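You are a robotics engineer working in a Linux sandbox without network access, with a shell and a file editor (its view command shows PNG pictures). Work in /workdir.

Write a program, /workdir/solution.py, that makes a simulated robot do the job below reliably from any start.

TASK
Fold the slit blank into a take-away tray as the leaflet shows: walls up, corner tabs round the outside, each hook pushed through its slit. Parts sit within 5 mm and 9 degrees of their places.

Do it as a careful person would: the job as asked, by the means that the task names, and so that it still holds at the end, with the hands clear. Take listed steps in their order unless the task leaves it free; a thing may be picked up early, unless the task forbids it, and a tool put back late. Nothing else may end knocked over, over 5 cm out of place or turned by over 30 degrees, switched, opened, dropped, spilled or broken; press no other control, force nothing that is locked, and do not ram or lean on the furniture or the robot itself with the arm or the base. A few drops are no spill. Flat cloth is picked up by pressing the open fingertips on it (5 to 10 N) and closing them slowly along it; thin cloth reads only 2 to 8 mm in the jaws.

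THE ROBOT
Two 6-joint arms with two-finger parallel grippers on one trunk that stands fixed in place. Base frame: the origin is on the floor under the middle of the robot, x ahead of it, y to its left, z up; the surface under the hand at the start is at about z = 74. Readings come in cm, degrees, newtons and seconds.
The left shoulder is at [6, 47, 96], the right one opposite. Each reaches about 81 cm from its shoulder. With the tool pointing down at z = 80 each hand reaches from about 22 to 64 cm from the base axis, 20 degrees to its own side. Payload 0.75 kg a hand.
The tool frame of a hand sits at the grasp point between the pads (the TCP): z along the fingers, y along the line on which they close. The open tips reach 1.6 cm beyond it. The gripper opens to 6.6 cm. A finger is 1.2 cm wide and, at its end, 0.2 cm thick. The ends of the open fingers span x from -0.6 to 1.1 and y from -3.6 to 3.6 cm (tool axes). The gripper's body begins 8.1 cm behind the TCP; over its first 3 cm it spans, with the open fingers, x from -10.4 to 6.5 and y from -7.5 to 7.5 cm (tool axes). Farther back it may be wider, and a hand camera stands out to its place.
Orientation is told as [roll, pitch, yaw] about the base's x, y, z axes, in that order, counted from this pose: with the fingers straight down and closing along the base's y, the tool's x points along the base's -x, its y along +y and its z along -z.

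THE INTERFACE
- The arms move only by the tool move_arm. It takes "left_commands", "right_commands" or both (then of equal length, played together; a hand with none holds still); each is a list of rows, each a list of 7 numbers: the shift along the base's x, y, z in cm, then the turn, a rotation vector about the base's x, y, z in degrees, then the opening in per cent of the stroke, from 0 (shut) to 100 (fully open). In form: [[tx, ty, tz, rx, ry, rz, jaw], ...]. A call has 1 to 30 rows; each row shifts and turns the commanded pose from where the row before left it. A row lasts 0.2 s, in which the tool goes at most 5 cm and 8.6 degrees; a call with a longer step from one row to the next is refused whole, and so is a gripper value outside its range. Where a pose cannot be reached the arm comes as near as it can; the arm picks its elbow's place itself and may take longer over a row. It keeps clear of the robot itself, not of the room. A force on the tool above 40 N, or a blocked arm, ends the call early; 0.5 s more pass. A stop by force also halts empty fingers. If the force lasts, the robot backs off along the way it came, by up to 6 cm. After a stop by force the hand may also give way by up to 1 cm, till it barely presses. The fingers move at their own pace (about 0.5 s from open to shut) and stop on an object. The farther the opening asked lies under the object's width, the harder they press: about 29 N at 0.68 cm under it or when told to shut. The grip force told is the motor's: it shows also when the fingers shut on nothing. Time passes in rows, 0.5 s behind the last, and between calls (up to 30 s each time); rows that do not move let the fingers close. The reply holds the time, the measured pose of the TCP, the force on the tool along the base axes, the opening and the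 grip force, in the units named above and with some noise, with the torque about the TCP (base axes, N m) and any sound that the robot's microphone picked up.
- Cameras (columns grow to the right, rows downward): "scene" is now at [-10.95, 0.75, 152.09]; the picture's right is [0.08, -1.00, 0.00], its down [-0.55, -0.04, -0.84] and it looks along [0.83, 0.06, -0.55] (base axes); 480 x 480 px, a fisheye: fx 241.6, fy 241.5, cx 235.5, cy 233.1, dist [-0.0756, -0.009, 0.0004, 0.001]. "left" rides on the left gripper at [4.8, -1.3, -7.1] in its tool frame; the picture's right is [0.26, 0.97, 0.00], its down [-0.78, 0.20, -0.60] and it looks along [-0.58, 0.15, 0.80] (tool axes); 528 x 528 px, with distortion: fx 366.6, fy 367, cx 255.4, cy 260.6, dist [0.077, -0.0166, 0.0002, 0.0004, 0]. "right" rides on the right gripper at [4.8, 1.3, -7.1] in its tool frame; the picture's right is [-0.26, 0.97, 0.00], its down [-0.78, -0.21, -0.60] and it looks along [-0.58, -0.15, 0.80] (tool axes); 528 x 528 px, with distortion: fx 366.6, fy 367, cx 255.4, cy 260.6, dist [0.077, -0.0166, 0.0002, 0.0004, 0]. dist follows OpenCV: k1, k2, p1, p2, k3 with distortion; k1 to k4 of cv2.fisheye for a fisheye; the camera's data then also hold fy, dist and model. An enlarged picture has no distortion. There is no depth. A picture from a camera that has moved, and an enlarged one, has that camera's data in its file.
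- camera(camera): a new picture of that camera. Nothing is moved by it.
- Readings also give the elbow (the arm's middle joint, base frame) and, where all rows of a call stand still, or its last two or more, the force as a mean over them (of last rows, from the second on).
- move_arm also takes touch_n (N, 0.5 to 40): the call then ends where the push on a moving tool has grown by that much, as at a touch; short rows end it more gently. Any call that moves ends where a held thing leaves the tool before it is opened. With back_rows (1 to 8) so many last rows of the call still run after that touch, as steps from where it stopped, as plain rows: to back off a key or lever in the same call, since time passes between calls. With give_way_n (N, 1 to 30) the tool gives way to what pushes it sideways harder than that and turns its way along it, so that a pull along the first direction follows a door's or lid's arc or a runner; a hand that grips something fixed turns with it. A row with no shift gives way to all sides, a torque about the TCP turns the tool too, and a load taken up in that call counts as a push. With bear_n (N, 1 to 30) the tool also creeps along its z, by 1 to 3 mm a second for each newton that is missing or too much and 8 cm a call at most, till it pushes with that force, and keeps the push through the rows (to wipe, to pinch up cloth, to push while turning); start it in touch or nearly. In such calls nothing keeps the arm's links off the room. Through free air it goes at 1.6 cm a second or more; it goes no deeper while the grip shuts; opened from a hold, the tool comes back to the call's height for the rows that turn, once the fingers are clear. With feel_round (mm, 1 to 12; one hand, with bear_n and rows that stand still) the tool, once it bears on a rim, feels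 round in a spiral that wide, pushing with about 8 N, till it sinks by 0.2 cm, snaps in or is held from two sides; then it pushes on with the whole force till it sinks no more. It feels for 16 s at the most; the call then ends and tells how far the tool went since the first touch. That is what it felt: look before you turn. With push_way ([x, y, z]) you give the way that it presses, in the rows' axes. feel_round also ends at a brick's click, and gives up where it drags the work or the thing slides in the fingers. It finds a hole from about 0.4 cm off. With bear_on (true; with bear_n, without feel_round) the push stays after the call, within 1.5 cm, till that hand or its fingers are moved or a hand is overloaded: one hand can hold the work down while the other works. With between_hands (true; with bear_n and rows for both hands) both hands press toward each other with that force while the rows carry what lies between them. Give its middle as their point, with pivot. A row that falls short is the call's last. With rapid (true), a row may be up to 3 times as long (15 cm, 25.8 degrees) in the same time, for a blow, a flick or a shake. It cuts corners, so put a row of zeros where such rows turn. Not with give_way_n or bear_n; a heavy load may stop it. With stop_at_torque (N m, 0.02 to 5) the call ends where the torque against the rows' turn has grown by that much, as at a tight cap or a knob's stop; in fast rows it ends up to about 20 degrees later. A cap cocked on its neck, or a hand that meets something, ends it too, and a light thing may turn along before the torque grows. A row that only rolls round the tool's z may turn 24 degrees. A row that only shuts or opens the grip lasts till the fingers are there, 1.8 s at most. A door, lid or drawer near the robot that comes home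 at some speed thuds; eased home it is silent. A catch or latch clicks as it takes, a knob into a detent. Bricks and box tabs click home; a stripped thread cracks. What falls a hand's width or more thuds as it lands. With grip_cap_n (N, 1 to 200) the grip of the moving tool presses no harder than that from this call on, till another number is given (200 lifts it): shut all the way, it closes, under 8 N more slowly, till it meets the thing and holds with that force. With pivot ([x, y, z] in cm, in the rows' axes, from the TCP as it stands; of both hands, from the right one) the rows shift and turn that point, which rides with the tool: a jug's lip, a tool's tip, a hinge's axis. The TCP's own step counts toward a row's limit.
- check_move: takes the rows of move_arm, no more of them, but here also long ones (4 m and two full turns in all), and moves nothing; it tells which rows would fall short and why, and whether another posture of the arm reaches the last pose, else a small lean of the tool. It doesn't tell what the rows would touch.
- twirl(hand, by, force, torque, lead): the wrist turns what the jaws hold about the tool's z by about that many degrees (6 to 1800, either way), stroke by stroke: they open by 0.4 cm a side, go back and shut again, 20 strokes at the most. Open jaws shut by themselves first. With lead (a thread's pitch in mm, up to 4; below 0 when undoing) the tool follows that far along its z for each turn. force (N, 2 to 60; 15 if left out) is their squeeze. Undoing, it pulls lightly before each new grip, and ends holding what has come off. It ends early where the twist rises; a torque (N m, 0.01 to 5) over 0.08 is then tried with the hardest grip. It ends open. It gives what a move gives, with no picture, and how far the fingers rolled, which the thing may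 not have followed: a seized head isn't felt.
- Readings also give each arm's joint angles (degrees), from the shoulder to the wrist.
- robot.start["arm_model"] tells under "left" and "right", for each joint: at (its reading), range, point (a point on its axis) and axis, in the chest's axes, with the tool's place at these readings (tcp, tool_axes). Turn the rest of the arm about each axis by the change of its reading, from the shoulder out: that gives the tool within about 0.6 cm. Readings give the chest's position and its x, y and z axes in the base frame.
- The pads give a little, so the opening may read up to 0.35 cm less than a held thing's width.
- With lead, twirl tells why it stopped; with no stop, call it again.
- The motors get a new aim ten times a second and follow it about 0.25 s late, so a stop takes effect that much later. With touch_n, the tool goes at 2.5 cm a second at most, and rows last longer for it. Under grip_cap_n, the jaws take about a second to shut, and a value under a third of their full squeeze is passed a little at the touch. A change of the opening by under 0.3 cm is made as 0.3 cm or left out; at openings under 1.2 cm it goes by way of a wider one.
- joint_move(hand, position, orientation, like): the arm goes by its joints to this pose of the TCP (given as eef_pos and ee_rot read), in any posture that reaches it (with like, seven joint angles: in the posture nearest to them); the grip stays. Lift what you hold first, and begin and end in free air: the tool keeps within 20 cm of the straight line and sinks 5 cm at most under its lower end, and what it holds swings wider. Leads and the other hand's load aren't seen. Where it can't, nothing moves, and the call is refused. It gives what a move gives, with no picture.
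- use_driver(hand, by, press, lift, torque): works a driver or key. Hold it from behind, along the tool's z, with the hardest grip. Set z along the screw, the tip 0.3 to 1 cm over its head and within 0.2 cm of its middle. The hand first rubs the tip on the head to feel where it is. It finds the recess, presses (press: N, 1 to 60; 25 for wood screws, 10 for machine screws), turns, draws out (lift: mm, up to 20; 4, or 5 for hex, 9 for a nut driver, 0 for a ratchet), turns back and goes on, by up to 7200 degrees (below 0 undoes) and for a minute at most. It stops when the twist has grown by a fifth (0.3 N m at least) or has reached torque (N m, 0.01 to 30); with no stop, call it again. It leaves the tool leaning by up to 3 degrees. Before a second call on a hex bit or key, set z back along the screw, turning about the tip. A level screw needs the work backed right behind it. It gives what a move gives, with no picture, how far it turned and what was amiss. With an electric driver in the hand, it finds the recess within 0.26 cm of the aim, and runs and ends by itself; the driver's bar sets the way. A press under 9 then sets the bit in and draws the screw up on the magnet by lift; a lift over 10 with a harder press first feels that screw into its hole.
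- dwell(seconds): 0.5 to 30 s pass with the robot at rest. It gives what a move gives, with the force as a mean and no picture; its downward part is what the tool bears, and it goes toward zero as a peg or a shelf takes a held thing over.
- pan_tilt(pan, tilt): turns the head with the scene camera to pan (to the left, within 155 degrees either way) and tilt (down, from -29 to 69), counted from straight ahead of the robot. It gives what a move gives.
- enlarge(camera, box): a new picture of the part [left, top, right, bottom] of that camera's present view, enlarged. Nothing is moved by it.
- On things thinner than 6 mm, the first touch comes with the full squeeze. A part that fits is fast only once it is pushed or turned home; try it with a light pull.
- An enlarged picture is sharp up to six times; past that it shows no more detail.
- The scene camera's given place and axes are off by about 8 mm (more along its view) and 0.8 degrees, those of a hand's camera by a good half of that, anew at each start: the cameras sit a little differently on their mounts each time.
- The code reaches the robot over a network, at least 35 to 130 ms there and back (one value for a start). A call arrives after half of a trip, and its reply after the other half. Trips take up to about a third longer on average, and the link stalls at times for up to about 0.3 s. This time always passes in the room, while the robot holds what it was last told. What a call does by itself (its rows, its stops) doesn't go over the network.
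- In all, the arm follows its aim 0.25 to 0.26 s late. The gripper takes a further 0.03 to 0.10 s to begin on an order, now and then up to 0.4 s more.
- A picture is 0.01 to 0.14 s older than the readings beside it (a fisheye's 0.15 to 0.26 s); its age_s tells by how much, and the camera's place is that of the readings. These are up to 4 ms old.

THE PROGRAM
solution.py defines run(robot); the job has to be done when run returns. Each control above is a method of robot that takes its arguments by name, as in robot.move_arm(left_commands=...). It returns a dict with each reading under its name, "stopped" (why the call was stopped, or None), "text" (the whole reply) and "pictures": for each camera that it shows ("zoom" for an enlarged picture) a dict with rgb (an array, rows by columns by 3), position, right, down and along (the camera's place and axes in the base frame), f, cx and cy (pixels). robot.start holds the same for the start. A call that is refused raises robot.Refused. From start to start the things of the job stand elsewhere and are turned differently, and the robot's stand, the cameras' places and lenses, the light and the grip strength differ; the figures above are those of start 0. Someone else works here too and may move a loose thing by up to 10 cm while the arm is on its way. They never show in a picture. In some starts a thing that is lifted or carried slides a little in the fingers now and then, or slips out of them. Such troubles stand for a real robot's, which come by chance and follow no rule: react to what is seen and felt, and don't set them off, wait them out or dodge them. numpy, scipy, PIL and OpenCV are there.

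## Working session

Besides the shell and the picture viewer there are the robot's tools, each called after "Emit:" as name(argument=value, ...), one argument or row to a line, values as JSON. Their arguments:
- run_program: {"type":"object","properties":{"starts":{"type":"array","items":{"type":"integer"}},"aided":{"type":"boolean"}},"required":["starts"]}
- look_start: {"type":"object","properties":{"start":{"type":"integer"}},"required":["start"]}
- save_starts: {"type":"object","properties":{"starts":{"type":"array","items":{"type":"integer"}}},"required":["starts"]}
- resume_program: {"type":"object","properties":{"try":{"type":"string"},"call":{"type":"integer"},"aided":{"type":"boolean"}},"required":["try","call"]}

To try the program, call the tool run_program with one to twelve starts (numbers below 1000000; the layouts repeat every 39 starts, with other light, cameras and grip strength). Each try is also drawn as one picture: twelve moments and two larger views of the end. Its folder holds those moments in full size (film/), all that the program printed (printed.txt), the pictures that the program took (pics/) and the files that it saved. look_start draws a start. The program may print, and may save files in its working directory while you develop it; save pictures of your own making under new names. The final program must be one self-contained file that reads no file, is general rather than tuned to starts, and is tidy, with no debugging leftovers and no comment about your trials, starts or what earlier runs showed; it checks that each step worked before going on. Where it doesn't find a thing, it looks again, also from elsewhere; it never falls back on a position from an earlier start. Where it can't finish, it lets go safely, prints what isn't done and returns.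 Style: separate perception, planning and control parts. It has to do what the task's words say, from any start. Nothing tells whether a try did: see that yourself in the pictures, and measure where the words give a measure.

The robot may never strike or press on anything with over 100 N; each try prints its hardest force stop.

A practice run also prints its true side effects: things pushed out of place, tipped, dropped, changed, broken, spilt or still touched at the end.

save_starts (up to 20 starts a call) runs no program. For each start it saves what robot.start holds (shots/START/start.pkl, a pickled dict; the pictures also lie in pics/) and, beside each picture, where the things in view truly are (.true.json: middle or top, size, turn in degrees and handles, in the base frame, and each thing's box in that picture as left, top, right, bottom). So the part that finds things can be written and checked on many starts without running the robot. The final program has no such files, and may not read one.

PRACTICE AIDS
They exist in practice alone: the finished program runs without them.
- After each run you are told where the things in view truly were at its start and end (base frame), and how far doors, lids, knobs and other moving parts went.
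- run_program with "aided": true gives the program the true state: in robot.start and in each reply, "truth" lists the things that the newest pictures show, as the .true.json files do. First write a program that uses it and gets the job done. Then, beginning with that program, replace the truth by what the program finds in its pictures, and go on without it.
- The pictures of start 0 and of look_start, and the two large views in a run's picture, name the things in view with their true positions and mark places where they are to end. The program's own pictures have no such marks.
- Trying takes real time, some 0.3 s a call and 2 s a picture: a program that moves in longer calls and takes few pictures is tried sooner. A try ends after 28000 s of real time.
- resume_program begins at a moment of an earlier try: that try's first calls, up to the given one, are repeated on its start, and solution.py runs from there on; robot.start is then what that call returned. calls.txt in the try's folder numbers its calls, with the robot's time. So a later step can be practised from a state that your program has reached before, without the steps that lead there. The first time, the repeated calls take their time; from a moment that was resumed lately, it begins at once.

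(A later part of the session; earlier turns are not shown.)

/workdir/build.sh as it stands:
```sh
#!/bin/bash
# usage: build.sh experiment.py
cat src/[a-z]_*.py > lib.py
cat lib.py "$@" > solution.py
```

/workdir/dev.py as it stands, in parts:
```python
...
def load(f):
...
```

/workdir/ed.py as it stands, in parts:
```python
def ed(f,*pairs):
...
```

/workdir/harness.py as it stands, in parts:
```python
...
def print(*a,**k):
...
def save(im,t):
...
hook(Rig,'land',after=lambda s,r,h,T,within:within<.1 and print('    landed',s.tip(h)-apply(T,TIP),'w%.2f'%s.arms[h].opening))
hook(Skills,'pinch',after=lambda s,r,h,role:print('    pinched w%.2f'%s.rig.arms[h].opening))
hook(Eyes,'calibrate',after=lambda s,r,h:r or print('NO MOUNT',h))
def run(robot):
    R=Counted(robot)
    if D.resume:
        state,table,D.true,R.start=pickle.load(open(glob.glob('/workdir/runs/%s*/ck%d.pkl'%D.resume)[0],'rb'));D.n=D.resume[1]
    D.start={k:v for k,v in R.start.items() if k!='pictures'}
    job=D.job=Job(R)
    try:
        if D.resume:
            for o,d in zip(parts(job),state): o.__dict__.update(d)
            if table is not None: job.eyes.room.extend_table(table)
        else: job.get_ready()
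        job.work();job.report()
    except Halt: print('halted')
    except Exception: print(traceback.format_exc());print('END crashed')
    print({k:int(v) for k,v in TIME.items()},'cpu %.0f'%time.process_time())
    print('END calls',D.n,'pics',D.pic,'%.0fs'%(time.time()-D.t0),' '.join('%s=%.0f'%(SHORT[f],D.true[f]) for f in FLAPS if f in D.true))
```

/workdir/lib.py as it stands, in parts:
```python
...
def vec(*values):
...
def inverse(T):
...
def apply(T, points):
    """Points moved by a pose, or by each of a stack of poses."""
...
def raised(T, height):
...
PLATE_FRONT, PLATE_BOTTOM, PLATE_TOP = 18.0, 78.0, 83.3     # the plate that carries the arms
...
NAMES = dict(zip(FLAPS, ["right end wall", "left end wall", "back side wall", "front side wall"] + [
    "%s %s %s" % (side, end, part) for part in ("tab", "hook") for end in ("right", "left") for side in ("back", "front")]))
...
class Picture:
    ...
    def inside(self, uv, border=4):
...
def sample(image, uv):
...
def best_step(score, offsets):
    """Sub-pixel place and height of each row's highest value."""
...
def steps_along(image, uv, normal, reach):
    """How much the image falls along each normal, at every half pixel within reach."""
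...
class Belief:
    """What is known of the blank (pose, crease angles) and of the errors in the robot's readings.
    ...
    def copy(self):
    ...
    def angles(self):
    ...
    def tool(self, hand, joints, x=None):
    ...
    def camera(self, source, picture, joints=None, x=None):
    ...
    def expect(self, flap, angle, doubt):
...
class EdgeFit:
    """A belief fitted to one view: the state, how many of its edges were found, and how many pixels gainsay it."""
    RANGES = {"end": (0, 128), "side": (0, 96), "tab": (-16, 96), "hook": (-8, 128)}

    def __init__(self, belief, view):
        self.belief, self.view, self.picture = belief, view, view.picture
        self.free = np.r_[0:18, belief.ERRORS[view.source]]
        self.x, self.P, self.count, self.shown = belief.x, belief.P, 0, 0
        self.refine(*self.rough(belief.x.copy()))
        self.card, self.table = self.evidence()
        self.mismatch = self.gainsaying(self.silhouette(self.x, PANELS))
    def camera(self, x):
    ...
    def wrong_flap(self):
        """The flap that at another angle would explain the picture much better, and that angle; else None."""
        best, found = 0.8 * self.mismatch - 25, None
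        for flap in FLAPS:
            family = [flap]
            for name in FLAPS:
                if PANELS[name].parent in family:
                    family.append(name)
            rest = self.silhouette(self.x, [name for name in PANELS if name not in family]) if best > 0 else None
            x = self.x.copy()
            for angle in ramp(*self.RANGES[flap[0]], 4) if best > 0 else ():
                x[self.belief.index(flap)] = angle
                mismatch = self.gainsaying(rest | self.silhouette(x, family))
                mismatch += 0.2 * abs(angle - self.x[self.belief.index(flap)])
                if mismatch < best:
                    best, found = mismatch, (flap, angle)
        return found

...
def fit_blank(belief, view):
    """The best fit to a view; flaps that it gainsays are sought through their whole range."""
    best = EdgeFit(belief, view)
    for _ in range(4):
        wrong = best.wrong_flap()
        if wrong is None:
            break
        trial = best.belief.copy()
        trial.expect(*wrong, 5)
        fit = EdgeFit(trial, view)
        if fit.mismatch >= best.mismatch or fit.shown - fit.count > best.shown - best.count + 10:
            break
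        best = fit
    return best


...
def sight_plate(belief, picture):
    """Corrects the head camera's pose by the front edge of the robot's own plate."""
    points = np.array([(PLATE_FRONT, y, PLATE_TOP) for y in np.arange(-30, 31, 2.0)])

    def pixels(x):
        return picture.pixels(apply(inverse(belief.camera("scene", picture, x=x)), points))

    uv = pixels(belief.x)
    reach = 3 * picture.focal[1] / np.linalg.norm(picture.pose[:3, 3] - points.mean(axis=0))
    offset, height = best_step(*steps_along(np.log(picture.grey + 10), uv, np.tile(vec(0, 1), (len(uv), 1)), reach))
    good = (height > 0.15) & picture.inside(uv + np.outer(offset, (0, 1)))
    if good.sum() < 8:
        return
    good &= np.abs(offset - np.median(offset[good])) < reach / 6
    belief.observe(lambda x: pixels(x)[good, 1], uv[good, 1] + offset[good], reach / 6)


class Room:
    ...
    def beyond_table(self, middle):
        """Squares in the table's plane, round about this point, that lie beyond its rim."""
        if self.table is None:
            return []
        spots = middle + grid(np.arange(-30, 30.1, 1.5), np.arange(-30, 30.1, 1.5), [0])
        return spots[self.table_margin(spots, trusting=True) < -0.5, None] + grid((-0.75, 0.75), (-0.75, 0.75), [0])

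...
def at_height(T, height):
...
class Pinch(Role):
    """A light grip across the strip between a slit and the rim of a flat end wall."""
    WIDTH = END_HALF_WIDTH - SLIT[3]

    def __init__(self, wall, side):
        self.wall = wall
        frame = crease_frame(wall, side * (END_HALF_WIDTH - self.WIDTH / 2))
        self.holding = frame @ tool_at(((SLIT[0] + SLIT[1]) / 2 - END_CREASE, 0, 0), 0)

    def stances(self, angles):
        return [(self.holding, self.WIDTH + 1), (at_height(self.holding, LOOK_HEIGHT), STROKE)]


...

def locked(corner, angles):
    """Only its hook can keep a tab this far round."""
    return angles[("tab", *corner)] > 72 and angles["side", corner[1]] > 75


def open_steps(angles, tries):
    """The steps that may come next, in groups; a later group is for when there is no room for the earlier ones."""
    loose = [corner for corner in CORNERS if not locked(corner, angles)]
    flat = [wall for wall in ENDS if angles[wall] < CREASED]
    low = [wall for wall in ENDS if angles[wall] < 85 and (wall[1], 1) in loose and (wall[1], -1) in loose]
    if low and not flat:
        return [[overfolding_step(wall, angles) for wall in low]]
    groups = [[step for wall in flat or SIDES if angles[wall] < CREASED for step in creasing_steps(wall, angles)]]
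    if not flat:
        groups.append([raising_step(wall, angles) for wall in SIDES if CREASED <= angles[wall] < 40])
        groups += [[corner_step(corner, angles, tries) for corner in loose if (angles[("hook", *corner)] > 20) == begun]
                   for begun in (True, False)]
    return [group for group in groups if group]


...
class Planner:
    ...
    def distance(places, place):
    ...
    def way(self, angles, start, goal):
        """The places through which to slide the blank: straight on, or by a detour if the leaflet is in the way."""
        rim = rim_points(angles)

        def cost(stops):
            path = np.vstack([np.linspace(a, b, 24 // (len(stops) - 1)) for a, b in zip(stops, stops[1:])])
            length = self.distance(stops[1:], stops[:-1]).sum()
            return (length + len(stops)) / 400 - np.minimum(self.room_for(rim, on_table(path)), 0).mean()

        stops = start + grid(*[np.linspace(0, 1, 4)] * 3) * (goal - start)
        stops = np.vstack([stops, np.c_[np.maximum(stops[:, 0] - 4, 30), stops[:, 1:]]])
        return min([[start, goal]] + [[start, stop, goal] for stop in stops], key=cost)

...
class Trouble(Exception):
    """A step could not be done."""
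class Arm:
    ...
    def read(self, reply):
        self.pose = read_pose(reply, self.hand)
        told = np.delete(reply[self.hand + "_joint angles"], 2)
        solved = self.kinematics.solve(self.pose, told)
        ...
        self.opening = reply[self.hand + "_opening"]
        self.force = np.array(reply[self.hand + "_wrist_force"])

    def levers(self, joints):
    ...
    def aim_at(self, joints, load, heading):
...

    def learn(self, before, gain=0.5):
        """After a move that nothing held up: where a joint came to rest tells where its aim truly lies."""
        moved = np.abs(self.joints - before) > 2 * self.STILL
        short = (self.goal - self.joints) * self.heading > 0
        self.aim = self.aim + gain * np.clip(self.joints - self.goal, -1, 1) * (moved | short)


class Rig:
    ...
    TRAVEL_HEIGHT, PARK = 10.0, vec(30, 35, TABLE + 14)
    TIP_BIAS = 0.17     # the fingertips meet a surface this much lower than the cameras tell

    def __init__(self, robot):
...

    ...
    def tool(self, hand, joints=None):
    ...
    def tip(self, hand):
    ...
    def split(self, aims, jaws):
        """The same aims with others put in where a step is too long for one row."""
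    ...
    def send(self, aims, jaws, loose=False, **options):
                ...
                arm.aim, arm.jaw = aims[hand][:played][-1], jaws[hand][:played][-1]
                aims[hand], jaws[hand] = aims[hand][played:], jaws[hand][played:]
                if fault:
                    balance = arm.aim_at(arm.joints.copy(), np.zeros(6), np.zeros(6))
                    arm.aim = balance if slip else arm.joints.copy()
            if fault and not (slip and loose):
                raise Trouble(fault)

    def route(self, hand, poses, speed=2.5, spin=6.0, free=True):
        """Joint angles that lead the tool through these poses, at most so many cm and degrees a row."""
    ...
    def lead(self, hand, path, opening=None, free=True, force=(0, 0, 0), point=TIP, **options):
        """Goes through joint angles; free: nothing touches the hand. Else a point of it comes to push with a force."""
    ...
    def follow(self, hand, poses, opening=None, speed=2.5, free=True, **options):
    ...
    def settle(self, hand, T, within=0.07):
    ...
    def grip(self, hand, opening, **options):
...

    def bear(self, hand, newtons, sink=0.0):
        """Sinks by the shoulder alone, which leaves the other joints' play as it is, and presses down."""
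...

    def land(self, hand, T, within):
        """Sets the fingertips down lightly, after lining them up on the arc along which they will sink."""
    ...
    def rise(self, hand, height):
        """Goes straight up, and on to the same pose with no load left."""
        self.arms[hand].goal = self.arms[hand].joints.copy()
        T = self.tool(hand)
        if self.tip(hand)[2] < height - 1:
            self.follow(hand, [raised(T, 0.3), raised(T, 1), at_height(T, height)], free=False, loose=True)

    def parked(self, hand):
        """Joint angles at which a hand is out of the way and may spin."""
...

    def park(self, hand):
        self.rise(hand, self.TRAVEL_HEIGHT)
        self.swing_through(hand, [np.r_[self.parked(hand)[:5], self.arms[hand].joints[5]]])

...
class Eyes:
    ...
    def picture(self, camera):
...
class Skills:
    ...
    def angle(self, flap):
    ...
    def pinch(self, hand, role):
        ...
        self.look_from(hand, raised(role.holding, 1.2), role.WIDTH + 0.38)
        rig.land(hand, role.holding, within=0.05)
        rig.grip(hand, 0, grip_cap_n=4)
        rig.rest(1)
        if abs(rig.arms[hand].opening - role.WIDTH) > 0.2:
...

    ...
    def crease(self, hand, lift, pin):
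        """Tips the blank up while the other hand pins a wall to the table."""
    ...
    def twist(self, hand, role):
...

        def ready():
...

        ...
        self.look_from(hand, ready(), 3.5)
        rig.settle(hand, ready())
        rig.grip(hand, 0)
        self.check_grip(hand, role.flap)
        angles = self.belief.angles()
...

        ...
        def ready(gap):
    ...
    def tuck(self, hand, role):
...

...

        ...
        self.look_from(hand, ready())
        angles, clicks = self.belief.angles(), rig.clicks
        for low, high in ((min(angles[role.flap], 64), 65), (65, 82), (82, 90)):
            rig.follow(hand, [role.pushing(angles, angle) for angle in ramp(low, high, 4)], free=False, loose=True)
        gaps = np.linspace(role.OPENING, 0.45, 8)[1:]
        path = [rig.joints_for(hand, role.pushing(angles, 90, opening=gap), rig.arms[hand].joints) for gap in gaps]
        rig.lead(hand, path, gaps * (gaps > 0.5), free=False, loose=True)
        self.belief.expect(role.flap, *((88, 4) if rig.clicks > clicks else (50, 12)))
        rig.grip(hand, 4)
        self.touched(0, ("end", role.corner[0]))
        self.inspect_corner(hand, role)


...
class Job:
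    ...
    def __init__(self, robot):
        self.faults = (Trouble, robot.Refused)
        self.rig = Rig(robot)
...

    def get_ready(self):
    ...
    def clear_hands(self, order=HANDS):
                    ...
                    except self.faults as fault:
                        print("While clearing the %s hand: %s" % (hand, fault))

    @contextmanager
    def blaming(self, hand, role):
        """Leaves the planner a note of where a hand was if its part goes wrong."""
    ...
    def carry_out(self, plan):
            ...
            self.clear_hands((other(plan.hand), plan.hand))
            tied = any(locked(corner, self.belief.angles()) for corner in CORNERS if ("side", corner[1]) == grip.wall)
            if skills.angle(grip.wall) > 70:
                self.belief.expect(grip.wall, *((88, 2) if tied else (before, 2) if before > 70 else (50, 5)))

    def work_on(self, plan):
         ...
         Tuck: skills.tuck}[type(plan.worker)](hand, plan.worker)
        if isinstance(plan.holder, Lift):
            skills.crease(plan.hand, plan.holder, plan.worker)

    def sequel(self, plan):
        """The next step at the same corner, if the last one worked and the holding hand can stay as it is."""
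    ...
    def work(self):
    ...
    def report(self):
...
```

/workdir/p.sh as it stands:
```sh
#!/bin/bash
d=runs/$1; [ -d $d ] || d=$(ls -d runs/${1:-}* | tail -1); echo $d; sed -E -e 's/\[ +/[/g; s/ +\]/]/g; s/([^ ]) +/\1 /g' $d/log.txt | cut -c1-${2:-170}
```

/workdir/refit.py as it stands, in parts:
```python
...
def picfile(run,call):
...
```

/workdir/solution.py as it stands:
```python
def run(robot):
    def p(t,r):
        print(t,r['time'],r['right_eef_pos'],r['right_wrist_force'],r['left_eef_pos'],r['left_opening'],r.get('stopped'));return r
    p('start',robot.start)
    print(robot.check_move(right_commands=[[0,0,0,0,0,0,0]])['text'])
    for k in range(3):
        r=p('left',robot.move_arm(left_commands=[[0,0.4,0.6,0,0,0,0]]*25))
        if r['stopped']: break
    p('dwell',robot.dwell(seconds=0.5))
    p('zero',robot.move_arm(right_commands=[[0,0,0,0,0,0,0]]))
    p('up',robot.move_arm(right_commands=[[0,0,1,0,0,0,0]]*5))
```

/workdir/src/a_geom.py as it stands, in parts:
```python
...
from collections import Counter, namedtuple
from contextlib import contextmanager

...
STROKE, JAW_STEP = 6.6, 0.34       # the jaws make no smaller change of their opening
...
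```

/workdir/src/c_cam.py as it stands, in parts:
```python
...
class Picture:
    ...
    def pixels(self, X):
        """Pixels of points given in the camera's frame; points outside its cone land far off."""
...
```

View /workdir/m0.png

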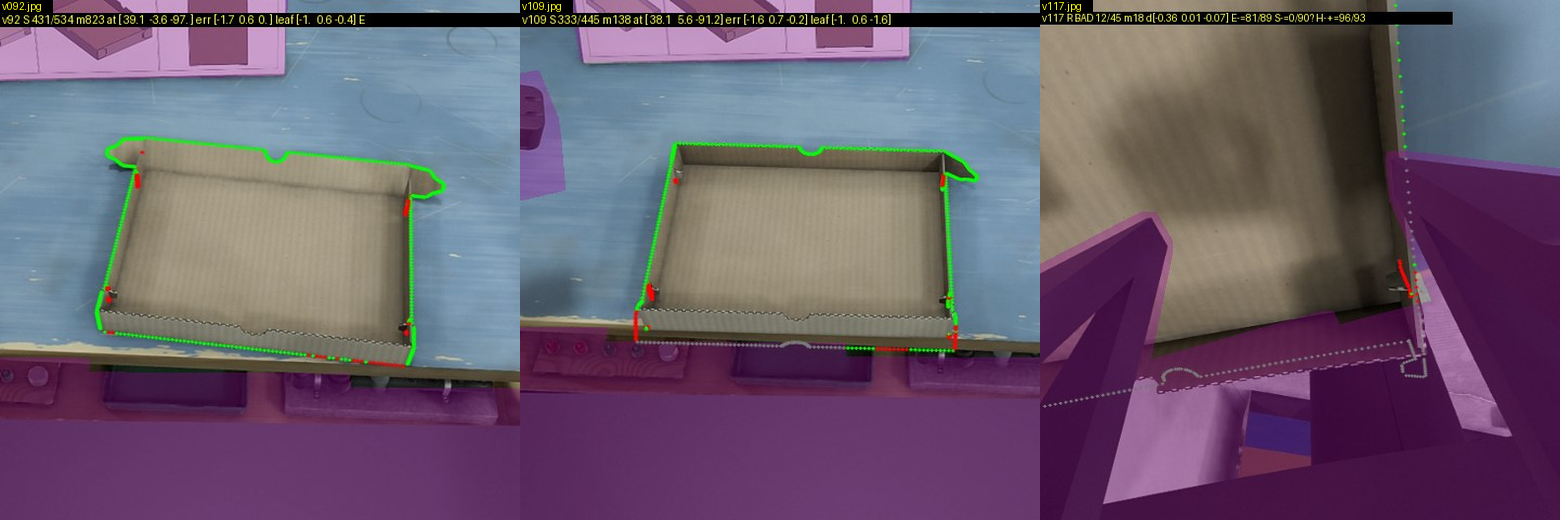

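```bash
cd /workdir && for d in runs/06[24]_*; do echo "${d#runs/} $(grep -E ' S .*err' $d/log.txt | sed -n '1p;5p;$p' | sed -E 's/.*err (\[[^]]*\]).*/\1/; s/ +/ /g' | tr '\n' ' ')"; done; cat > t5.py <<'E'
import sys
exec(open('refit.py').read().split("if __name__")[0])
ims=[]
for run in sys.argv[1:]:
    run='runs/'+run
    call=[int(l.split()[0]) for l in open(run+'/calls.txt') if 'camera' in l][2]
    p=Picture(load(picfile(run,call)));B=Belief(K)
    pts=np.array([(PLATE_FRONT, y, PLATE_TOP) for y in np.arange(-30, 31, 2.0)])
    px=lambda:p.pixels(apply(inverse(B.camera('scene',p)),pts))
    a=px();sight_plate(B,p);b=px();print(run,B.x[30:],(b-a).mean(axis=0))
    im=cv2.resize(p.rgb[190:330,140:340],None,fx=4,fy=4,interpolation=cv2.INTER_CUBIC)
    for uv,c in((a,(255,0,0)),(b,(0,255,0))):
        for u in uv: cv2.circle(im,(int((u[0]+.5-140)*4),int((u[1]+.5-190)*4)),2,c,-1)
    ims.append(im)
Image.fromarray(np.hstack(ims)).save('m0.png')
E
python3 t5.py 064_start63 064_start47; cat src/c_cam.py | sed -n 1,62p
```

```text
062_start0 [ 0.3 -0.5 -0.4] [ 0.3 -0.2 -0.2] [ 0.3 0. -0.6] 
062_start1 [ 0.3 -0.2 -0.1] [ 0.3 0. -0.7] [ 0.3 0.1 -0.3] 
062_start14 [ 0.1 0.8 -0.3] [ 0.1 0.1 -0.5] [0.3 0.1 0.4] 
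062_start15 [ 0.3 -0.3 0.3] [0.2 0.3 0.4] [ 0.2 0.4 -0.4] 
062_start17 [ 0.1 0.1 -0.4] [0.1 0.6 0. ] [ 0.2 0.5 -0.1] 
062_start24 [-0.4 -0.5 -1. ] [-0.3 0.4 -0.2] [ 0.1 0.4 -0.2] 
062_start26 [0.2 0.2 0.3] [0.1 0. 0.4] [ 0.2 0. -0.2] 
062_start28 [ 0.2 0.5 -0.1] [ 0.1 0.1 -0.2] [ 0.2 0.4 -0.3] 
062_start3 [ 0.1 0.6 -0.4] [ 0.2 0.5 -0.2] [ 0.4 0.4 -0.3] 
062_start31 [0.2 1.3 0.3] [ 0.1 0.2 -0.5] [0.1 0.3 0.2] 
062_start5 [ 0.3 0.8 -0.1] [0.2 0.1 0.5] [-0. 0.2 0.1] 
062_start7 [0.3 0.4 0.6] [0.2 0.7 0.6] [ -4.6 6.5 -89.3] 
064_start39 [0.2 1. 0.2] [ 0.2 0.2 -0.7] [ 0.3 -0.1 -0.8] 
064_start40 [ 0.2 -0.2 0.1] [0.3 0.3 0.1] [0.2 0.2 0.3] 
064_start43 [ 0.2 -0.2 0.4] [ 0.1 -0.2 0.5] [ 0.2 -0.2 -0.6] 
064_start44 [ 0.1 0.4 -0.3] [ 0.2 0.2 -0.4] [0.3 0.2 0.1] 
064_start45 [ 0.2 -0.4 -0.1] [0.3 0.3 0.2] [ 0.3 -0.1 -0.7] 
064_start46 [0.1 0.5 0.4] [0.2 0.4 0.5] [0.3 0.5 0.4] 
064_start47 [-0.8 0.2 0.3] [-0.4 0. -0.6] [-0.2 0. -1. ] 
064_start48 [ 0.1 -0.4 -0.1] [ 0.2 0. -0.1] [ 0.3 0. -0.1] 
064_start54 [0.3 1.3 0.4] [0.2 0.4 0.5] [0.1 0.4 0. ] 
064_start56 [ 0.1 0.4 -0.5] [ 0.2 0.5 -0.3] [0.3 0.7 0.5] 
064_start63 [-3.3 0.8 -0.3] [-2.5 0.9 -0. ] [-1.2 0.6 -0.2] 
064_start67 [0.3 0.4 0.1] [0. 0.3 0.6] [0.1 0.4 0.5] 
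runs/064_start63 [-0.94  0.05 -0.81  0.23  1.33 -0.32] [ 0.42 -9.28]
runs/064_start47 [-0.26 -0.06 -0.21 -0.22  0.37  0.31] [-0.45 -2.55]


# ---------------------------------------------------------------- perception: pictures

class Picture:
    def __init__(self, data):
        self.rgb = np.asarray(data["rgb"])
        self.size = self.rgb.shape[0]
        u, _, v = np.linalg.svd(np.column_stack([data["right"], data["down"], data["along"]]))
        self.pose = pose(u @ v, data["position"])
        self.focal = vec(data["f"], data.get("fy", data["f"]))
        self.centre = vec(data["cx"], data["cy"])
        self.model, self.dist = data.get("model"), data.get("dist")
        smooth = cv2.GaussianBlur(self.rgb.astype(np.float32), (0, 0), 0.7)
        self.grey = smooth.mean(axis=2)
        self.brown = (smooth[..., 0] - smooth[..., 2]) / (smooth.sum(axis=2) + 40)

    def pixels(self, X):
        """Pixels of points given in the camera's frame; points outside its cone land far off."""
        depth = np.maximum(X[..., 2], np.hypot(X[..., 0], X[..., 1]) / 4 + 1e-6)
        x = X[..., :2] / depth[..., None]
        r = np.hypot(x[..., 0], x[..., 1]) + 1e-9
        d = self.dist
        if self.model == "fisheye":
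            a = np.arctan(r)
            x = x * (a * (1 + d[0] * a**2 + d[1] * a**4 + d[2] * a**6 + d[3] * a**8) / r)[..., None]
        elif self.model is not None:
            a, b, r2 = x[..., 0], x[..., 1], np.minimum(r, 1.5)**2
            k = 1 + d[0] * r2 + d[1] * r2**2 + d[4] * r2**3
            x = np.stack([a * k + 2 * d[2] * a * b + d[3] * (r2 + 2 * a * a),
                          b * k + d[2] * (r2 + 2 * b * b) + 2 * d[3] * a * b], axis=-1)
        return x * self.focal + self.centre

    def inside(self, uv, border=4):
        return ((uv > border) & (uv < self.size - 1 - border)).all(axis=-1)


def sample(image, uv):
    return map_coordinates(image, [uv[..., 1], uv[..., 0]], order=1, mode="nearest")


def best_step(score, offsets):
    """Sub-pixel place and height of each row's highest value."""
    k = np.clip(score.argmax(axis=1), 1, score.shape[1] - 2)
    rows = np.arange(len(k))
    a, b, c = score[rows, k - 1], score[rows, k], score[rows, k + 1]
    shift = np.clip(0.5 * (a - c) / np.minimum(a - 2 * b + c, -1e-9), -1, 1)
    return offsets[k] + shift * (offsets[1] - offsets[0]), b


def steps_along(image, uv, normal, reach):
    """How much the image falls along each normal, at every half pixel within reach."""
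    offsets = np.arange(-np.ceil(reach) - 1, np.ceil(reach) + 1.01, 0.5)
    profile = sample(image, uv[:, None] + offsets[None, :, None] * normal[:, None])
    return profile[:, :-4] - profile[:, 4:], offsets[2:-2]


def finger_outline(opening):
    """Points and tangents of both fingertips' outline as the hand's camera sees it (tool frame)."""
    points, tangents = [], []
    for side in (1, -1):
        y = opening / 2 - 0.025
```

View /workdir/m0.png

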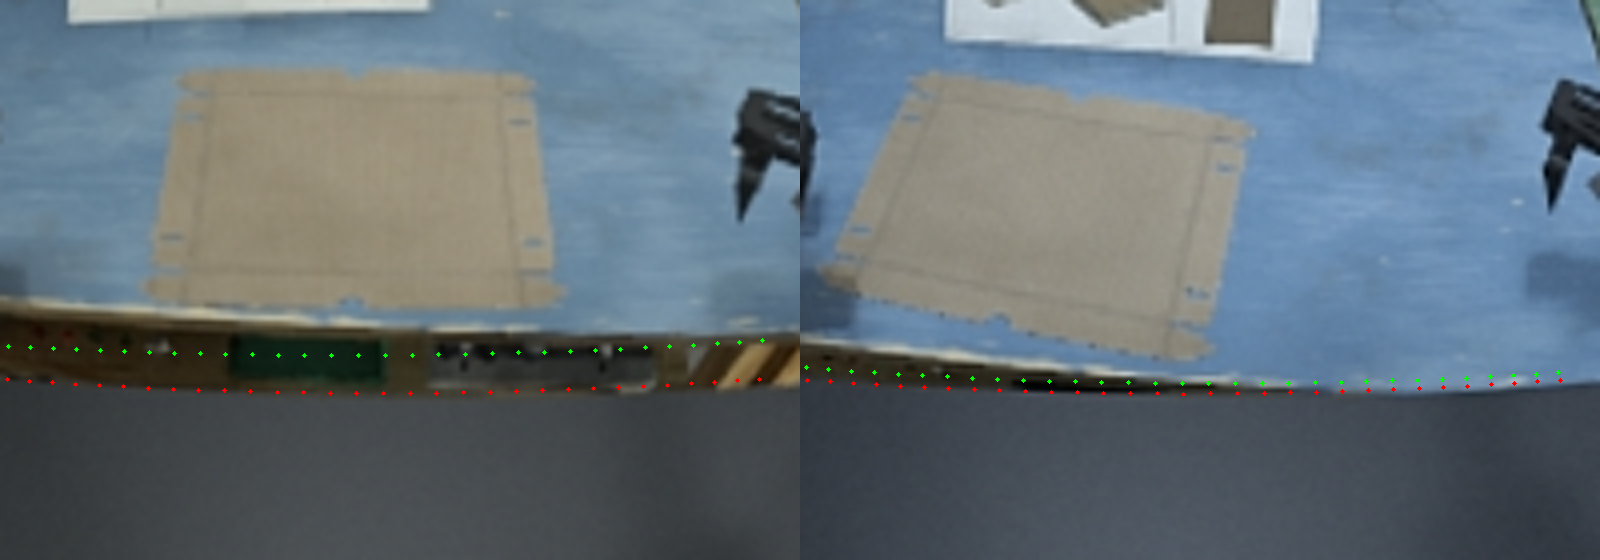

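```bash
cd /workdir && cat ed.py; python3 t5.py $(ls runs | grep -E '^06[24]_') | sed -E 's/\[.*\] \[/[/' > /tmp/old.txt; python3 - <<'E'
from ed import *
ed(R,'''    offset, height = best_step(*steps_along(np.log(picture.grey + 10), uv, np.tile(vec(0, 1), (len(uv), 1)), reach))
    good = (height > 0.15) & picture.inside(uv + np.outer(offset, (0, 1)))
''','''    offsets = np.arange(reach + 3, -reach, -0.5)
    colours = np.array([sample(np.log(channel + 10), uv[:, None] + np.outer(offsets, (0, 1)))
                        for channel in cv2.split(picture.smooth)])
    unlike = np.abs(colours - colours[..., :4].mean(axis=-1, keepdims=True)).max(axis=0)
    on_plate = np.maximum.accumulate(unlike, axis=1) < 0.15
    offset, height = best_step((unlike[:, 7:] - unlike[:, 3:-4]) * on_plate[:, :-7], offsets[5:-2])
    good = (height > 0.15) & picture.inside(uv + np.outer(offset, (0, 1)))
''')
ed(C,'''        smooth = cv2.GaussianBlur(self.rgb.astype(np.float32), (0, 0), 0.7)
        self.grey = smooth.mean(axis=2)
        self.brown = (smooth[..., 0] - smooth[..., 2]) / (smooth.sum(axis=2) + 40)
''','''        self.smooth = cv2.GaussianBlur(self.rgb.astype(np.float32), (0, 0), 0.7)
        self.grey = self.smooth.mean(axis=2)
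        self.brown = (self.smooth[..., 0] - self.smooth[..., 2]) / (self.smooth.sum(axis=2) + 40)
''')
E
./build.sh; python3 t5.py $(ls runs | grep -E '^06[24]_') | sed -E 's/.*\] \[/[/' | paste /tmp/old.txt -
```

```text
def ed(f,*pairs):
    s=open(f).read()
    for a,b in zip(pairs[::2],pairs[1::2]):
        assert s.count(a)==1,(s.count(a),a)
        s=s.replace(a,b)
    open(f,'w').write(s)
A,B,C,F,R,P,G,H=['src/'+n+'.py' for n in 'a_geom b_blank c_cam d_fit e_room f_plan g_ctrl h_skills'.split()]
runs/062_start0 [-0.99  1.18]	[-0.97  1.08]
runs/062_start1 [0.2  2.39]	[0.15 2.31]
runs/062_start14 [-0.55 -1.28]	[-0.55 -1.44]
runs/062_start15 [-0.83  0.92]	[-0.85  0.84]
runs/062_start17 [0.62 0.89]	[0.61 0.84]
runs/062_start24 [ 0.38 -4.4 ]	[-0.87 -3.16]
runs/062_start26 [0.59 0.74]	[0.6  0.65]
runs/062_start28 [0.06 4.18]	[0.08 4.12]
runs/062_start3 [-0.36 -2.81]	[-0.42 -2.91]
runs/062_start31 [ 0.48 -0.31]	[ 0.47 -0.33]
runs/062_start5 [0.68 2.44]	[0.69 2.35]
runs/062_start7 [ 0.31 -1.13]	[ 0.3 -1.5]
runs/064_start39 [0.62 2.81]	[0.65 2.73]
runs/064_start40 [0.1  2.78]	[0.07 2.77]
runs/064_start43 [ 0.26 -1.04]	[ 0.29 -1.15]
runs/064_start44 [ 0.13 -2.89]	[ 0.13 -2.95]
runs/064_start45 [ 0.75 -1.94]	[ 0.78 -2.06]
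runs/064_start46 [ 0.2  -1.21]	[ 0.23 -1.49]
runs/064_start47 [-0.45 -2.55]	[-0.63 -0.12]
runs/064_start48 [-0.72  2.06]	[-0.75  1.97]
runs/064_start54 [-0.12  1.1 ]	[-0.13  0.98]
runs/064_start56 [0.02 2.61]	[0.02 2.52]
runs/064_start63 [ 0.42 -9.28]	[-0.61  0.46]
runs/064_start67 [0.26 4.46]	[0.27 4.32]
```

```bash
cd /workdir && for d in runs/06[234]_*; do echo "${d#runs/} $(grep -E '^END calls' $d/log.txt | cut -d' ' -f3,7-) | $(grep -A5 'stand up' $d/log.txt | grep ' S ' | grep -oE 'E[+-]=[0-9]+/[0-9]+' | sed 's/.*\///' | sort -n | tail -2| tr '\n' ' ') sq $(grep -c square $d/log.txt) push $(grep -c 'push in' $d/log.txt)"; done
```

```text
062_start0 643 E+=89 E-=89 S+=91 S-=1 T++=90 T+-=45 T-+=90 T--=29 H++=93 H+-=-0 H-+=89 H--=-0 | 96 98  sq 2 push 2
062_start1 669 E+=90 E-=89 S+=91 S-=1 T++=90 T+-=29 T-+=90 T--=46 H++=93 H+-=0 H-+=90 H--=-0 | 97 97  sq 2 push 2
062_start14 893 E+=90 E-=89 S+=91 S-=90 T++=91 T+-=89 T-+=90 T--=90 H++=92 H+-=93 H-+=93 H--=94 | 94 98  sq 4 push 4
062_start15 783 E+=90 E-=89 S+=91 S-=1 T++=90 T+-=26 T-+=90 T--=46 H++=92 H+-=-0 H-+=92 H--=-0 | 94 98  sq 2 push 2
062_start17 612 E+=90 E-=90 S+=91 S-=1 T++=90 T+-=29 T-+=90 T--=38 H++=90 H+-=-0 H-+=94 H--=-0 | 94 95  sq 2 push 2
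062_start24 913 E+=89 E-=89 S+=91 S-=89 T++=90 T+-=90 T-+=90 T--=42 H++=90 H+-=90 H-+=93 H--=-0 | 96 98  sq 3 push 3
062_start26 1016 E+=89 E-=89 S+=91 S-=91 T++=90 T+-=90 T-+=90 T--=90 H++=92 H+-=92 H-+=95 H--=93 | 95 97  sq 4 push 4
062_start28 1031 E+=89 E-=89 S+=91 S-=90 T++=90 T+-=89 T-+=90 T--=30 H++=80 H+-=93 H-+=93 H--=-0 | 93 96  sq 3 push 3
062_start3 1071 E+=89 E-=89 S+=91 S-=90 T++=90 T+-=89 T-+=90 T--=90 H++=89 H+-=89 H-+=93 H--=94 | 98 101  sq 4 push 4
062_start31 958 E+=89 E-=89 S+=91 S-=90 T++=90 T+-=89 T-+=90 T--=90 H++=92 H+-=90 H-+=93 H--=93 | 93 96  sq 4 push 4
062_start5 745 E+=89 E-=89 S+=91 S-=1 T++=90 T+-=29 T-+=90 T--=30 H++=96 H+-=-0 H-+=95 H--=-0 | 96 98  sq 2 push 2
062_start7 862 E+=90 E-=98 S+=1 S-=1 T++=30 T+-=30 T-+=42 T--=0 H++=-0 H+-=-0 H-+=-0 H--=-0 | 98 98  sq 0 push 0
063_start0  |  sq  push 
064_start39 762 E+=89 E-=89 S+=1 S-=91 T++=27 T+-=90 T-+=42 T--=90 H++=-0 H+-=96 H-+=0 H--=92 | 95 97  sq 2 push 2
064_start40 239 E+=98 E-=52 S+=0 S-=1 T++=30 T+-=30 T-+=30 T--=30 H++=-0 H+-=-0 H-+=-0 H--=0 | 52 98  sq 0 push 0
064_start43 1081 E+=89 E-=89 S+=91 S-=91 T++=90 T+-=90 T-+=90 T--=89 H++=90 H+-=95 H-+=94 H--=94 | 95 98  sq 5 push 6
064_start44 1026 E+=90 E-=90 S+=91 S-=91 T++=90 T+-=90 T-+=90 T--=89 H++=93 H+-=90 H-+=92 H--=92 | 95 96  sq 4 push 4
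064_start45 911 E+=89 E-=90 S+=91 S-=90 T++=90 T+-=89 T-+=90 T--=90 H++=93 H+-=92 H-+=90 H--=91 | 90 98  sq 4 push 4
064_start46 919 E+=89 E-=89 S+=90 S-=91 T++=89 T+-=90 T-+=90 T--=90 H++=92 H+-=93 H-+=94 H--=92 | 97 98  sq 4 push 4
064_start47 396 E+=10 E-=0 S+=0 S-=0 T++=12 T+-=12 T-+=1 T--=1 H++=1 H+-=1 H-+=1 H--=1 |  sq 0 push 0
064_start48 919 E+=89 E-=90 S+=91 S-=91 T++=90 T+-=90 T-+=90 T--=89 H++=90 H+-=94 H-+=93 H--=95 | 98 98  sq 4 push 4
064_start54 1029 E+=90 E-=89 S+=91 S-=91 T++=90 T+-=89 T-+=90 T--=90 H++=93 H+-=95 H-+=91 H--=90 | 96 97  sq 4 push 4
064_start56 1008 E+=89 E-=89 S+=91 S-=91 T++=90 T+-=89 T-+=90 T--=90 H++=92 H+-=91 H-+=92 H--=92 | 93 94  sq 4 push 4
064_start63 1181 E+=89 E-=89 S+=91 S-=90 T++=33 T+-=89 T-+=90 T--=89 H++=0 H+-=91 H-+=93 H--=92 | 94 98  sq 3 push 3
064_start67 997 E+=90 E-=89 S+=91 S-=90 T++=90 T+-=90 T-+=90 T--=89 H++=93 H+-=93 H-+=90 H--=91 | 98 102  sq 4 push 4grep: runs/063_start0/log.txt: No such file or directory
grep: runs/063_start0/log.txt: No such file or directory
grep: runs/063_start0/log.txt: No such file or directory
grep: runs/063_start0/log.txt: No such file or directory
```

```bash
cd /workdir && grep -n -A3 "def unit" src/a_geom.py; python3 - <<'E'
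from ed import *
ed(G,'''    def learn(self, before, gain=0.5):
        """After a move that nothing held up: where a joint came to rest tells where its aim truly lies."""
        moved = np.abs(self.joints - before) > 2 * self.STILL
        short = (self.goal - self.joints) * self.heading > 0
        self.aim = self.aim + gain * np.clip(self.joints - self.goal, -1, 1) * (moved | short)
''','''    def restart(self, sagging):
        """After a stop the command is the measured pose; a hand that has lost its load is spared the sag."""
        balance = self.aim_at(self.joints.copy(), np.zeros(6), np.zeros(6))
        self.aim = self.joints.copy() if sagging else balance

    def learn(self, before):
        """After a move that nothing held up: where a joint came to rest tells where its aim truly lies."""
        travel, error = np.abs(self.joints - before), self.joints - self.goal
        limit = max(1, travel.max() / 10)
        self.aim = self.aim + 0.5 * np.clip(error, -limit, limit) * ((travel > 2 * self.STILL) | (error * self.heading < 0))
''',
'''        self.force = np.array(reply[self.hand + "_wrist_force"])
''','''        self.squeeze = reply[self.hand + "_gripper_force"]
''',
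'''                aims[hand], jaws[hand] = aims[hand][played:], jaws[hand][played:]
                if fault:
                    balance = arm.aim_at(arm.joints.copy(), np.zeros(6), np.zeros(6))
                    arm.aim = balance if slip else arm.joints.copy()
''','''                aims[hand], jaws[hand] = aims[hand][played:], jaws[hand][played:]
            for hand, arm in self.arms.items():
                if reply["stopped"] or hand + " hand out of reach" in reply["text"]:
                    arm.restart(sagging=not (slip and hand in aims))
''',
'''    def bear(self, hand, newtons, sink=0.0):''','''    def shut(self, hand):
        """Shuts the jaws firmly. They rest soon after meeting card that then gives way, till they are eased once."""
        arm = self.arms[hand]
        self.grip(hand, 0)
        for _ in range(4):
            if arm.squeeze > self.FIRM:
                break
            self.grip(hand, max(arm.opening + 0.07, JAW_STEP))
            self.grip(hand, 0)

    def bear(self, hand, newtons, sink=0.0):''',
'''    TIP_BIAS = 0.17 ''','''    FIRM = 16.0         # newtons of grip
    TIP_BIAS = 0.17 ''',
'''    def park(self, hand):
        self.rise(hand, self.TRAVEL_HEIGHT)
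''','''    def back_off(self, hand):
        """Lifts a hand by the shoulder, for when it cannot go straight up."""
        self.lead(hand, list(self.arms[hand].joints + np.outer(np.arange(1, 6), vec(0, -3, 3, 0, 0, 0))), free=False, loose=True)

    def park(self, hand):
        self.rise(hand, self.TRAVEL_HEIGHT)
''')
ed(H,'''        rig.land(hand, role.holding, within=0.05)
        rig.grip(hand, 0, grip_cap_n=4)
''','''        for _ in range(4):
            rig.land(hand, role.holding, within=0.05)
            if abs(apply(inverse(role.holding), rig.tip(hand))[1]) < 0.16:
                break
        rig.grip(hand, 0, grip_cap_n=role.NEWTONS)
''',
'''free=False, loose=True)
        rig.grip(hand, 0)
        self.belief.expect(role.wall''','''free=False, loose=True)
        rig.shut(hand)
        self.belief.expect(role.wall''',
'''        rig.settle(hand, ready())
        rig.grip(hand, 0)
''','''        rig.settle(hand, ready())
        rig.shut(hand)
''',
'''        rig.lead(hand, path, gaps * (gaps > 0.5), free=False, loose=True)
''','''        rig.lead(hand, path, gaps * (gaps > 0.5), free=False, loose=True)
        if rig.clicks == clicks:
            rig.shut(hand)
''',
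'''                        print("While clearing the %s hand: %s" % (hand, fault))
''','''                        print("While clearing the %s hand: %s" % (hand, fault))
                        with suppress(*self.faults):
                            self.rig.back_off(hand)
''',
'''        if isinstance(plan.holder, Lift):
            skills.crease(plan.hand, plan.holder, plan.worker)
''','''        if isinstance(plan.holder, Lift):
            with self.blaming(plan.hand, plan.holder):
                skills.crease(plan.hand, plan.holder, plan.worker)
''',
'''(Trouble, robot.Refused)''','''(Trouble, robot.Refused, np.linalg.LinAlgError)''',
'''    job.get_ready()
    job.work()
    job.report()''','''    try:
        job.get_ready()
        job.work()
    except Exception as error:
        print("Giving up:", error)
        job.clear_hands()
    job.report()''')
ed(P,'''    WIDTH = END_HALF_WIDTH - SLIT[3]
''','''    WIDTH, NEWTONS = END_HALF_WIDTH - SLIT[3], 7
''',
'''        return min([[start, goal]] + [[start, stop, goal] for stop in stops], key=cost)''','''        stops = stops[np.minimum(self.distance(stops, start), self.distance(stops, goal)) > 1]
        return min([[start, goal]] + [[start, stop, goal] for stop in stops], key=cost)''')
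ed(F,'''{"end": (0, 128), "side": (0, 96), "tab": (-16, 96), "hook": (-8, 128)}''','''{"end": (0, 108), "side": (0, 96), "tab": (-16, 96), "hook": (-8, 108)}''',
'''        for flap in FLAPS:
            family = [flap]
''','''        for flap in [flap for flap in FLAPS if not tied(flap, self.belief.angles())]:
            family = [flap]
''')
ed(P,'''def locked(corner, angles):
    """Only its hook can keep a tab this far round."""
    return angles[("tab", *corner)] > 72 and angles["side", corner[1]] > 75


''','')
open(B,'a').write('''

def locked(corner, angles):
    """Only its hook can keep a tab this far round."""
    return angles[("tab", *corner)] > 72 and angles["side", corner[1]] > 75


def tied(wall, angles):
    """Whether a locked corner holds a wall up."""
    return any(locked(corner, angles) for corner in CORNERS if wall in (("end", corner[0]), ("side", corner[1])))
''')
ed(P,'''angles[wall] < 85 and (wall[1], 1) in loose and (wall[1], -1) in loose]''','''angles[wall] < 85 and not tied(wall, angles)]''')
ed(H,'''            tied = any(locked(corner, self.belief.angles()) for corner in CORNERS if ("side", corner[1]) == grip.wall)
            if skills.angle(grip.wall) > 70:
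                self.belief.expect(grip.wall, *((88, 2) if tied else (before, 2) if before > 70 else (50, 5)))
''','''            if tied(grip.wall, self.belief.angles()):
                self.belief.expect(grip.wall, 88, 2)
            elif skills.angle(grip.wall) > 70:
                self.belief.expect(grip.wall, *((before, 2) if before > 70 else (50, 5)))
''')
ed(R,'trusting=True) < -0.5, None]','trusting=True) < 0, None]')
ed(A,'import contextmanager','import contextmanager, suppress')
E
grep -n "\.force\b" src/*.py harness.py; for s in 39 43 63; do ./p.sh 064_start$s 140 | grep -A7 'push in' | grep -vE '^ v[0-9]+ S' | head -42; done
```

```text
23:def unit(v):
24-    return np.asarray(v, float) / np.linalg.norm(v)
25-
26-
  + push in the front left hook m3.1 Tuck+1
    v68 L 78/85 m3 d[0.05 -0.17 0.18] 
    v69 L 81/89 m13 d[0.04 -0.07 0.08] 
   SOUND 646 heard: click
    v70 L 63/64 m0 d[-0.3 0.02 0.01] T--=89/90
    v71 S 535/560 m1 at [41.7 -6.2 -74.7] err [0.3 -0.1 -0.7] leaf [1.2 0.3 0.5] E+=90/89 E-=88/89 S-=90/90 T++=29/27 T+-=30/29 T-+=43/42 T-
== [659] bend the front right hook m3.1 left Brace(S-,-8,-90,0) Twist-1 (1925s)
    v72 L 187/189 m0 d[0.38 -0.01 -0.19] 
--
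== [719] push in the front right hook m-0.1 left Brace(S-,-8,-90,0) Tuck+1 (2140s)
    v81 L 181/181 m0 d[0.12 -0.04 -0.08] S-=89/91
    shut w0.13 [-7.97 -11.1 1.16] 25.3
    v82 R 81/85 m1 d[0.06 -0.28 -0.15] 
    v83 R 71/79 m7 d[-0.02 -0.05 -0.05] 
   SOUND 746 heard: click
    v84 R 63/63 m0 d[0.05 0. -0.04] T+-=89/90
    v85 S 496/522 m0 at [41.3 -6.8 -74.8] err [0.3 -0.1 -0.8] leaf [1.2 0.3 -0.1] E+=90/89 E-=88/89 S-=89/91 T++=29/27 T+-=89/90 T-+=43/42 T
  + push in the front right hook m0.9 Tuck+1
    v55 R 77/93 m1 d[-0.04 -0.08 0.04] 
    v56 R 76/95 m10 d[-0.05 -0.07 0.03] 
   SOUND 515 heard: click
    v57 R 60/62 m1 d[0.46 -0.13 0.02] T+-=89/90
    v58 S 500/540 m0 at [40.3 -2.7 -110.4] err [0.1 -0. -0.4] leaf [1.1 0.1 -1.2] E+=88/89 E-=90/90 S+=52/50 S-=91/91 T++=47/47 T+-=89/90 T-
== [529] bend the front left hook m1.6 right Brace(S-,8,90,0) Twist-1 (1801s)
    v59 R 166/167 m0 d[-0.48 0.55 -0.32] 
--
== [596] push in the front left hook m-0.1 right Brace(S-,8,90,0) Tuck+1 (2046s)
    v68 R 178/179 m0 d[-0.16 0.02 -0.06] 
    shut w0.09 [7.81 -10.92 1.22] 32.5
    v69 L 75/91 m3 d[0.54 -0.76 -0.05] 
    v70 L 81/87 m1 d[-0.02 -0.05 -0.07] 
   SOUND 623 heard: click
    v71 L 64/66 m0 d[-0.11 0. 0.] T--=88/90
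    v72 S 442/476 m0 at [41.2 -1.7 -112.2] err [0.2 -0.1 -0.2] leaf [1.1 0.1 -1.2] E+=88/89 E-=89/89 S+=52/50 S-=89/91 T++=47/47 T+-=89/90 T
--
== [796] push in the back right hook m0.9 left Brace(S+,8,-90,-6) Tuck+1 (2746s)
    v93 L 82/124 m78 d[-0.32 -0.18 -0.06] E+=90/95 S+=61/53 T-+=30/29 H++=92/51?
   CUT 812 stopped in row 1 (left hand): the held thing left the tool; the commanded pose is now the 
    shut w0.29 [-8.13 10.85 0.94] 5.3
    v94 R 87/105 m83 d[-0.59 -0.99 -0.45] E+=91/95 T++=48/48 H++=92/51?
    v95 R 89/93 m60 d[-0.18 -0.16 0.29] E+=91/95 H++=57/51
    v96 R 63/90 m55 d[0.17 -0.21 -0.08] T++=50/51 H++=56/13
  + square the back right hook m6.5 Curl+1
--
  + push in the back right hook m5.1 Tuck+1
    v100 R 91/98 m2 d[0.04 -0.1 0.16] E+=91/95 H++=92/90
    v101 R 88/90 m2 d[-0.02 -0.02 0.04] E+=91/95
   SOUND 866 heard: click
    v102 R 41/47 m13 d[0.23 -0.02 -0.02] E+=88/89 T++=89/90
    v103 S 454/485 m0 at [35.4 3. -105.6] err [0.2 -0.2 -0.6] leaf [0.8 -0.2 0.] E+=88/89 E-=89/89 S+=92/90 S-=89/90 T++=89/90 T+-=52/52 T-+
== [880] slide 2 [42. 4. -96.]
    v104 L 150/172 m8 d[0.6 0.51 -0.07] 
--
== [916] push in the front right hook m3.8 left Brace(S-,-8,90,0) Tuck+1 (3113s)
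    v107 L 71/80 m4 d[-0.25 0.06 -0.12] H--=96/94
    shut w0.09 [-8.03 -10.98 1.19] 31.8
    v108 R 79/80 m9 d[-0.12 -0.45 0.07] 
    v109 R 78/86 m24 d[-0.03 -0.01 -0.04] 
   SOUND 943 heard: click
== [680] push in the front left hook m2.6 right Brace(S-,8,-90,0) Tuck+1 (2198s)
    v73 R 104/104 m5 d[-0.35 0.13 0.39] 
    shut w0.31 [7.82 -10.98 1.01] 4.3
    v74 L 88/104 m1 d[0.77 0.78 -0.08] 
    v75 L 87/103 m3 d[0.02 0.11 -0.22] 
   SOUND 707 heard: click
    v76 L 62/66 m0 d[-0.27 -0.18 0.06] T--=89/90
    v77 S 498/568 m0 at [48.5 1.6 -96.] err [-1.7 0.5 0.] leaf [-1.2 0.3 -1.6] E+=89/89 E-=89/89 S+=52/ S-=90/90 T++=33/33 T+-=33/33 T-+=31/
--
  + push in the front right hook m1.1 Tuck+1
    v86 R 82/90 m0 d[-0.11 -0.09 0.09] 
    v87 R 74/79 m7 d[-0.06 -0.06 -0.03] 
   SOUND 789 heard: click
    v88 R 61/61 m0 d[0.43 -0.27 0.03] T+-=89/90
    v89 S 455/523 m0 at [48.8 1.2 -96.7] err [-1.7 0.5 -0.7] leaf [-1. 0.3 -2.2] E+=89/89 E-=89/89 S+=52/ S-=88/91 T++=33/33 T+-=89/90 T-+=3
== [803] slide 2 [38. -4. -96.]
    v90 L 81/88 m31 d[-0.44 -0.07 0.16] 
--
== [910] push in the back left hook m0.2 right Brace(S+,-4,90,0) Tuck+1 (3011s)
    v102 R 148/150 m8 d[0.02 -0.26 0.07] S+=51/53 H-+=96/93
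   CUT 920 stopped in row 1 (right hand): the held thing left the tool; the commanded pose is now the
    shut w0.22 [4.18 10.89 0.94] 9.6
    v103 L 101/104 m0 d[-0.09 -1. 0.13] H-+=96/93
    v104 L 76/84 m0 d[-0.24 -0.13 -0.19] H-+=96/93
   SOUND 937 heard: click
    v105 L 39/45 m20 d[0.07 0.26 0.07] E-=86/89 T-+=88/90 H-+=96/93
```

```bash
cd /workdir && python3 - <<'E'
from ed import *
ed(H,'''                        with suppress(*self.faults):
                            self.rig.back_off(hand)
''','',
'''        angles, clicks = self.belief.angles(), rig.clicks
''','''        angles, clicks = self.belief.angles(), rig.clicks
        if angles[("hook", *role.corner)] < 70:
            raise Trouble("the %s is not square" % NAMES[("hook", *role.corner)])
''')
ed(A,'import contextmanager, suppress','import contextmanager')
ed(G,'''    def back_off(self, hand):
        """Lifts a hand by the shoulder, for when it cannot go straight up."""
        self.lead(hand, list(self.arms[hand].joints + np.outer(np.arange(1, 6), vec(0, -3, 3, 0, 0, 0))), free=False, loose=True)

''','','''        """Goes straight up, and on to the same pose with no load left."""
        self.arms[hand].goal = self.arms[hand].joints.copy()
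        T = self.tool(hand)
        if self.tip(hand)[2] < height - 1:
            self.follow(hand, [raised(T, 0.3), raised(T, 1), at_height(T, height)], free=False, loose=True)
''','''        """Goes straight up; an arm that is too stretched for that lifts by its shoulder."""
        arm, T = self.arms[hand], self.tool(hand)
        arm.goal = arm.joints.copy()
        if self.tip(hand)[2] < height - 1:
            try:
                path = self.route(hand, [raised(T, 0.3), raised(T, 1), at_height(T, height)])
            except Trouble:
                path = list(arm.joints + np.outer((1, 2, 3, 4), (0, -3, 3, 0, 0, 0)))
            self.lead(hand, path, free=False, loose=True)
''')
E
echo "Job.ROUNDS=50" > opt.py; sed -i "s/hook(Skills,'pinch',after=lambda s,r,h,role:print('    pinched w%.2f'%s.rig.arms\[h\].opening))/hook(Skills,'pinch',after=lambda s,r,h,role:print('    pinched w%.2f'%s.rig.arms[h].opening,s.rig.arms[h].squeeze))/" harness.py; ./build.sh harness.py opt.py; python3 t2.py 0 10 | tail -5; python3 refit.py 064_63 109 064_40 21
```

```text
10 slides 4 worst 0.4 draw 0.4 ce_ceoocB_cFr_rt'uktuktuk_t'uk 6s
109 True 344 471 469 tint -0.029 E+=68>89~1/89 H-+=96>96~1/93
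21 True 95 97 41 tint 0.025 E+=92>100~2/98 E-=84>84~3/89
```

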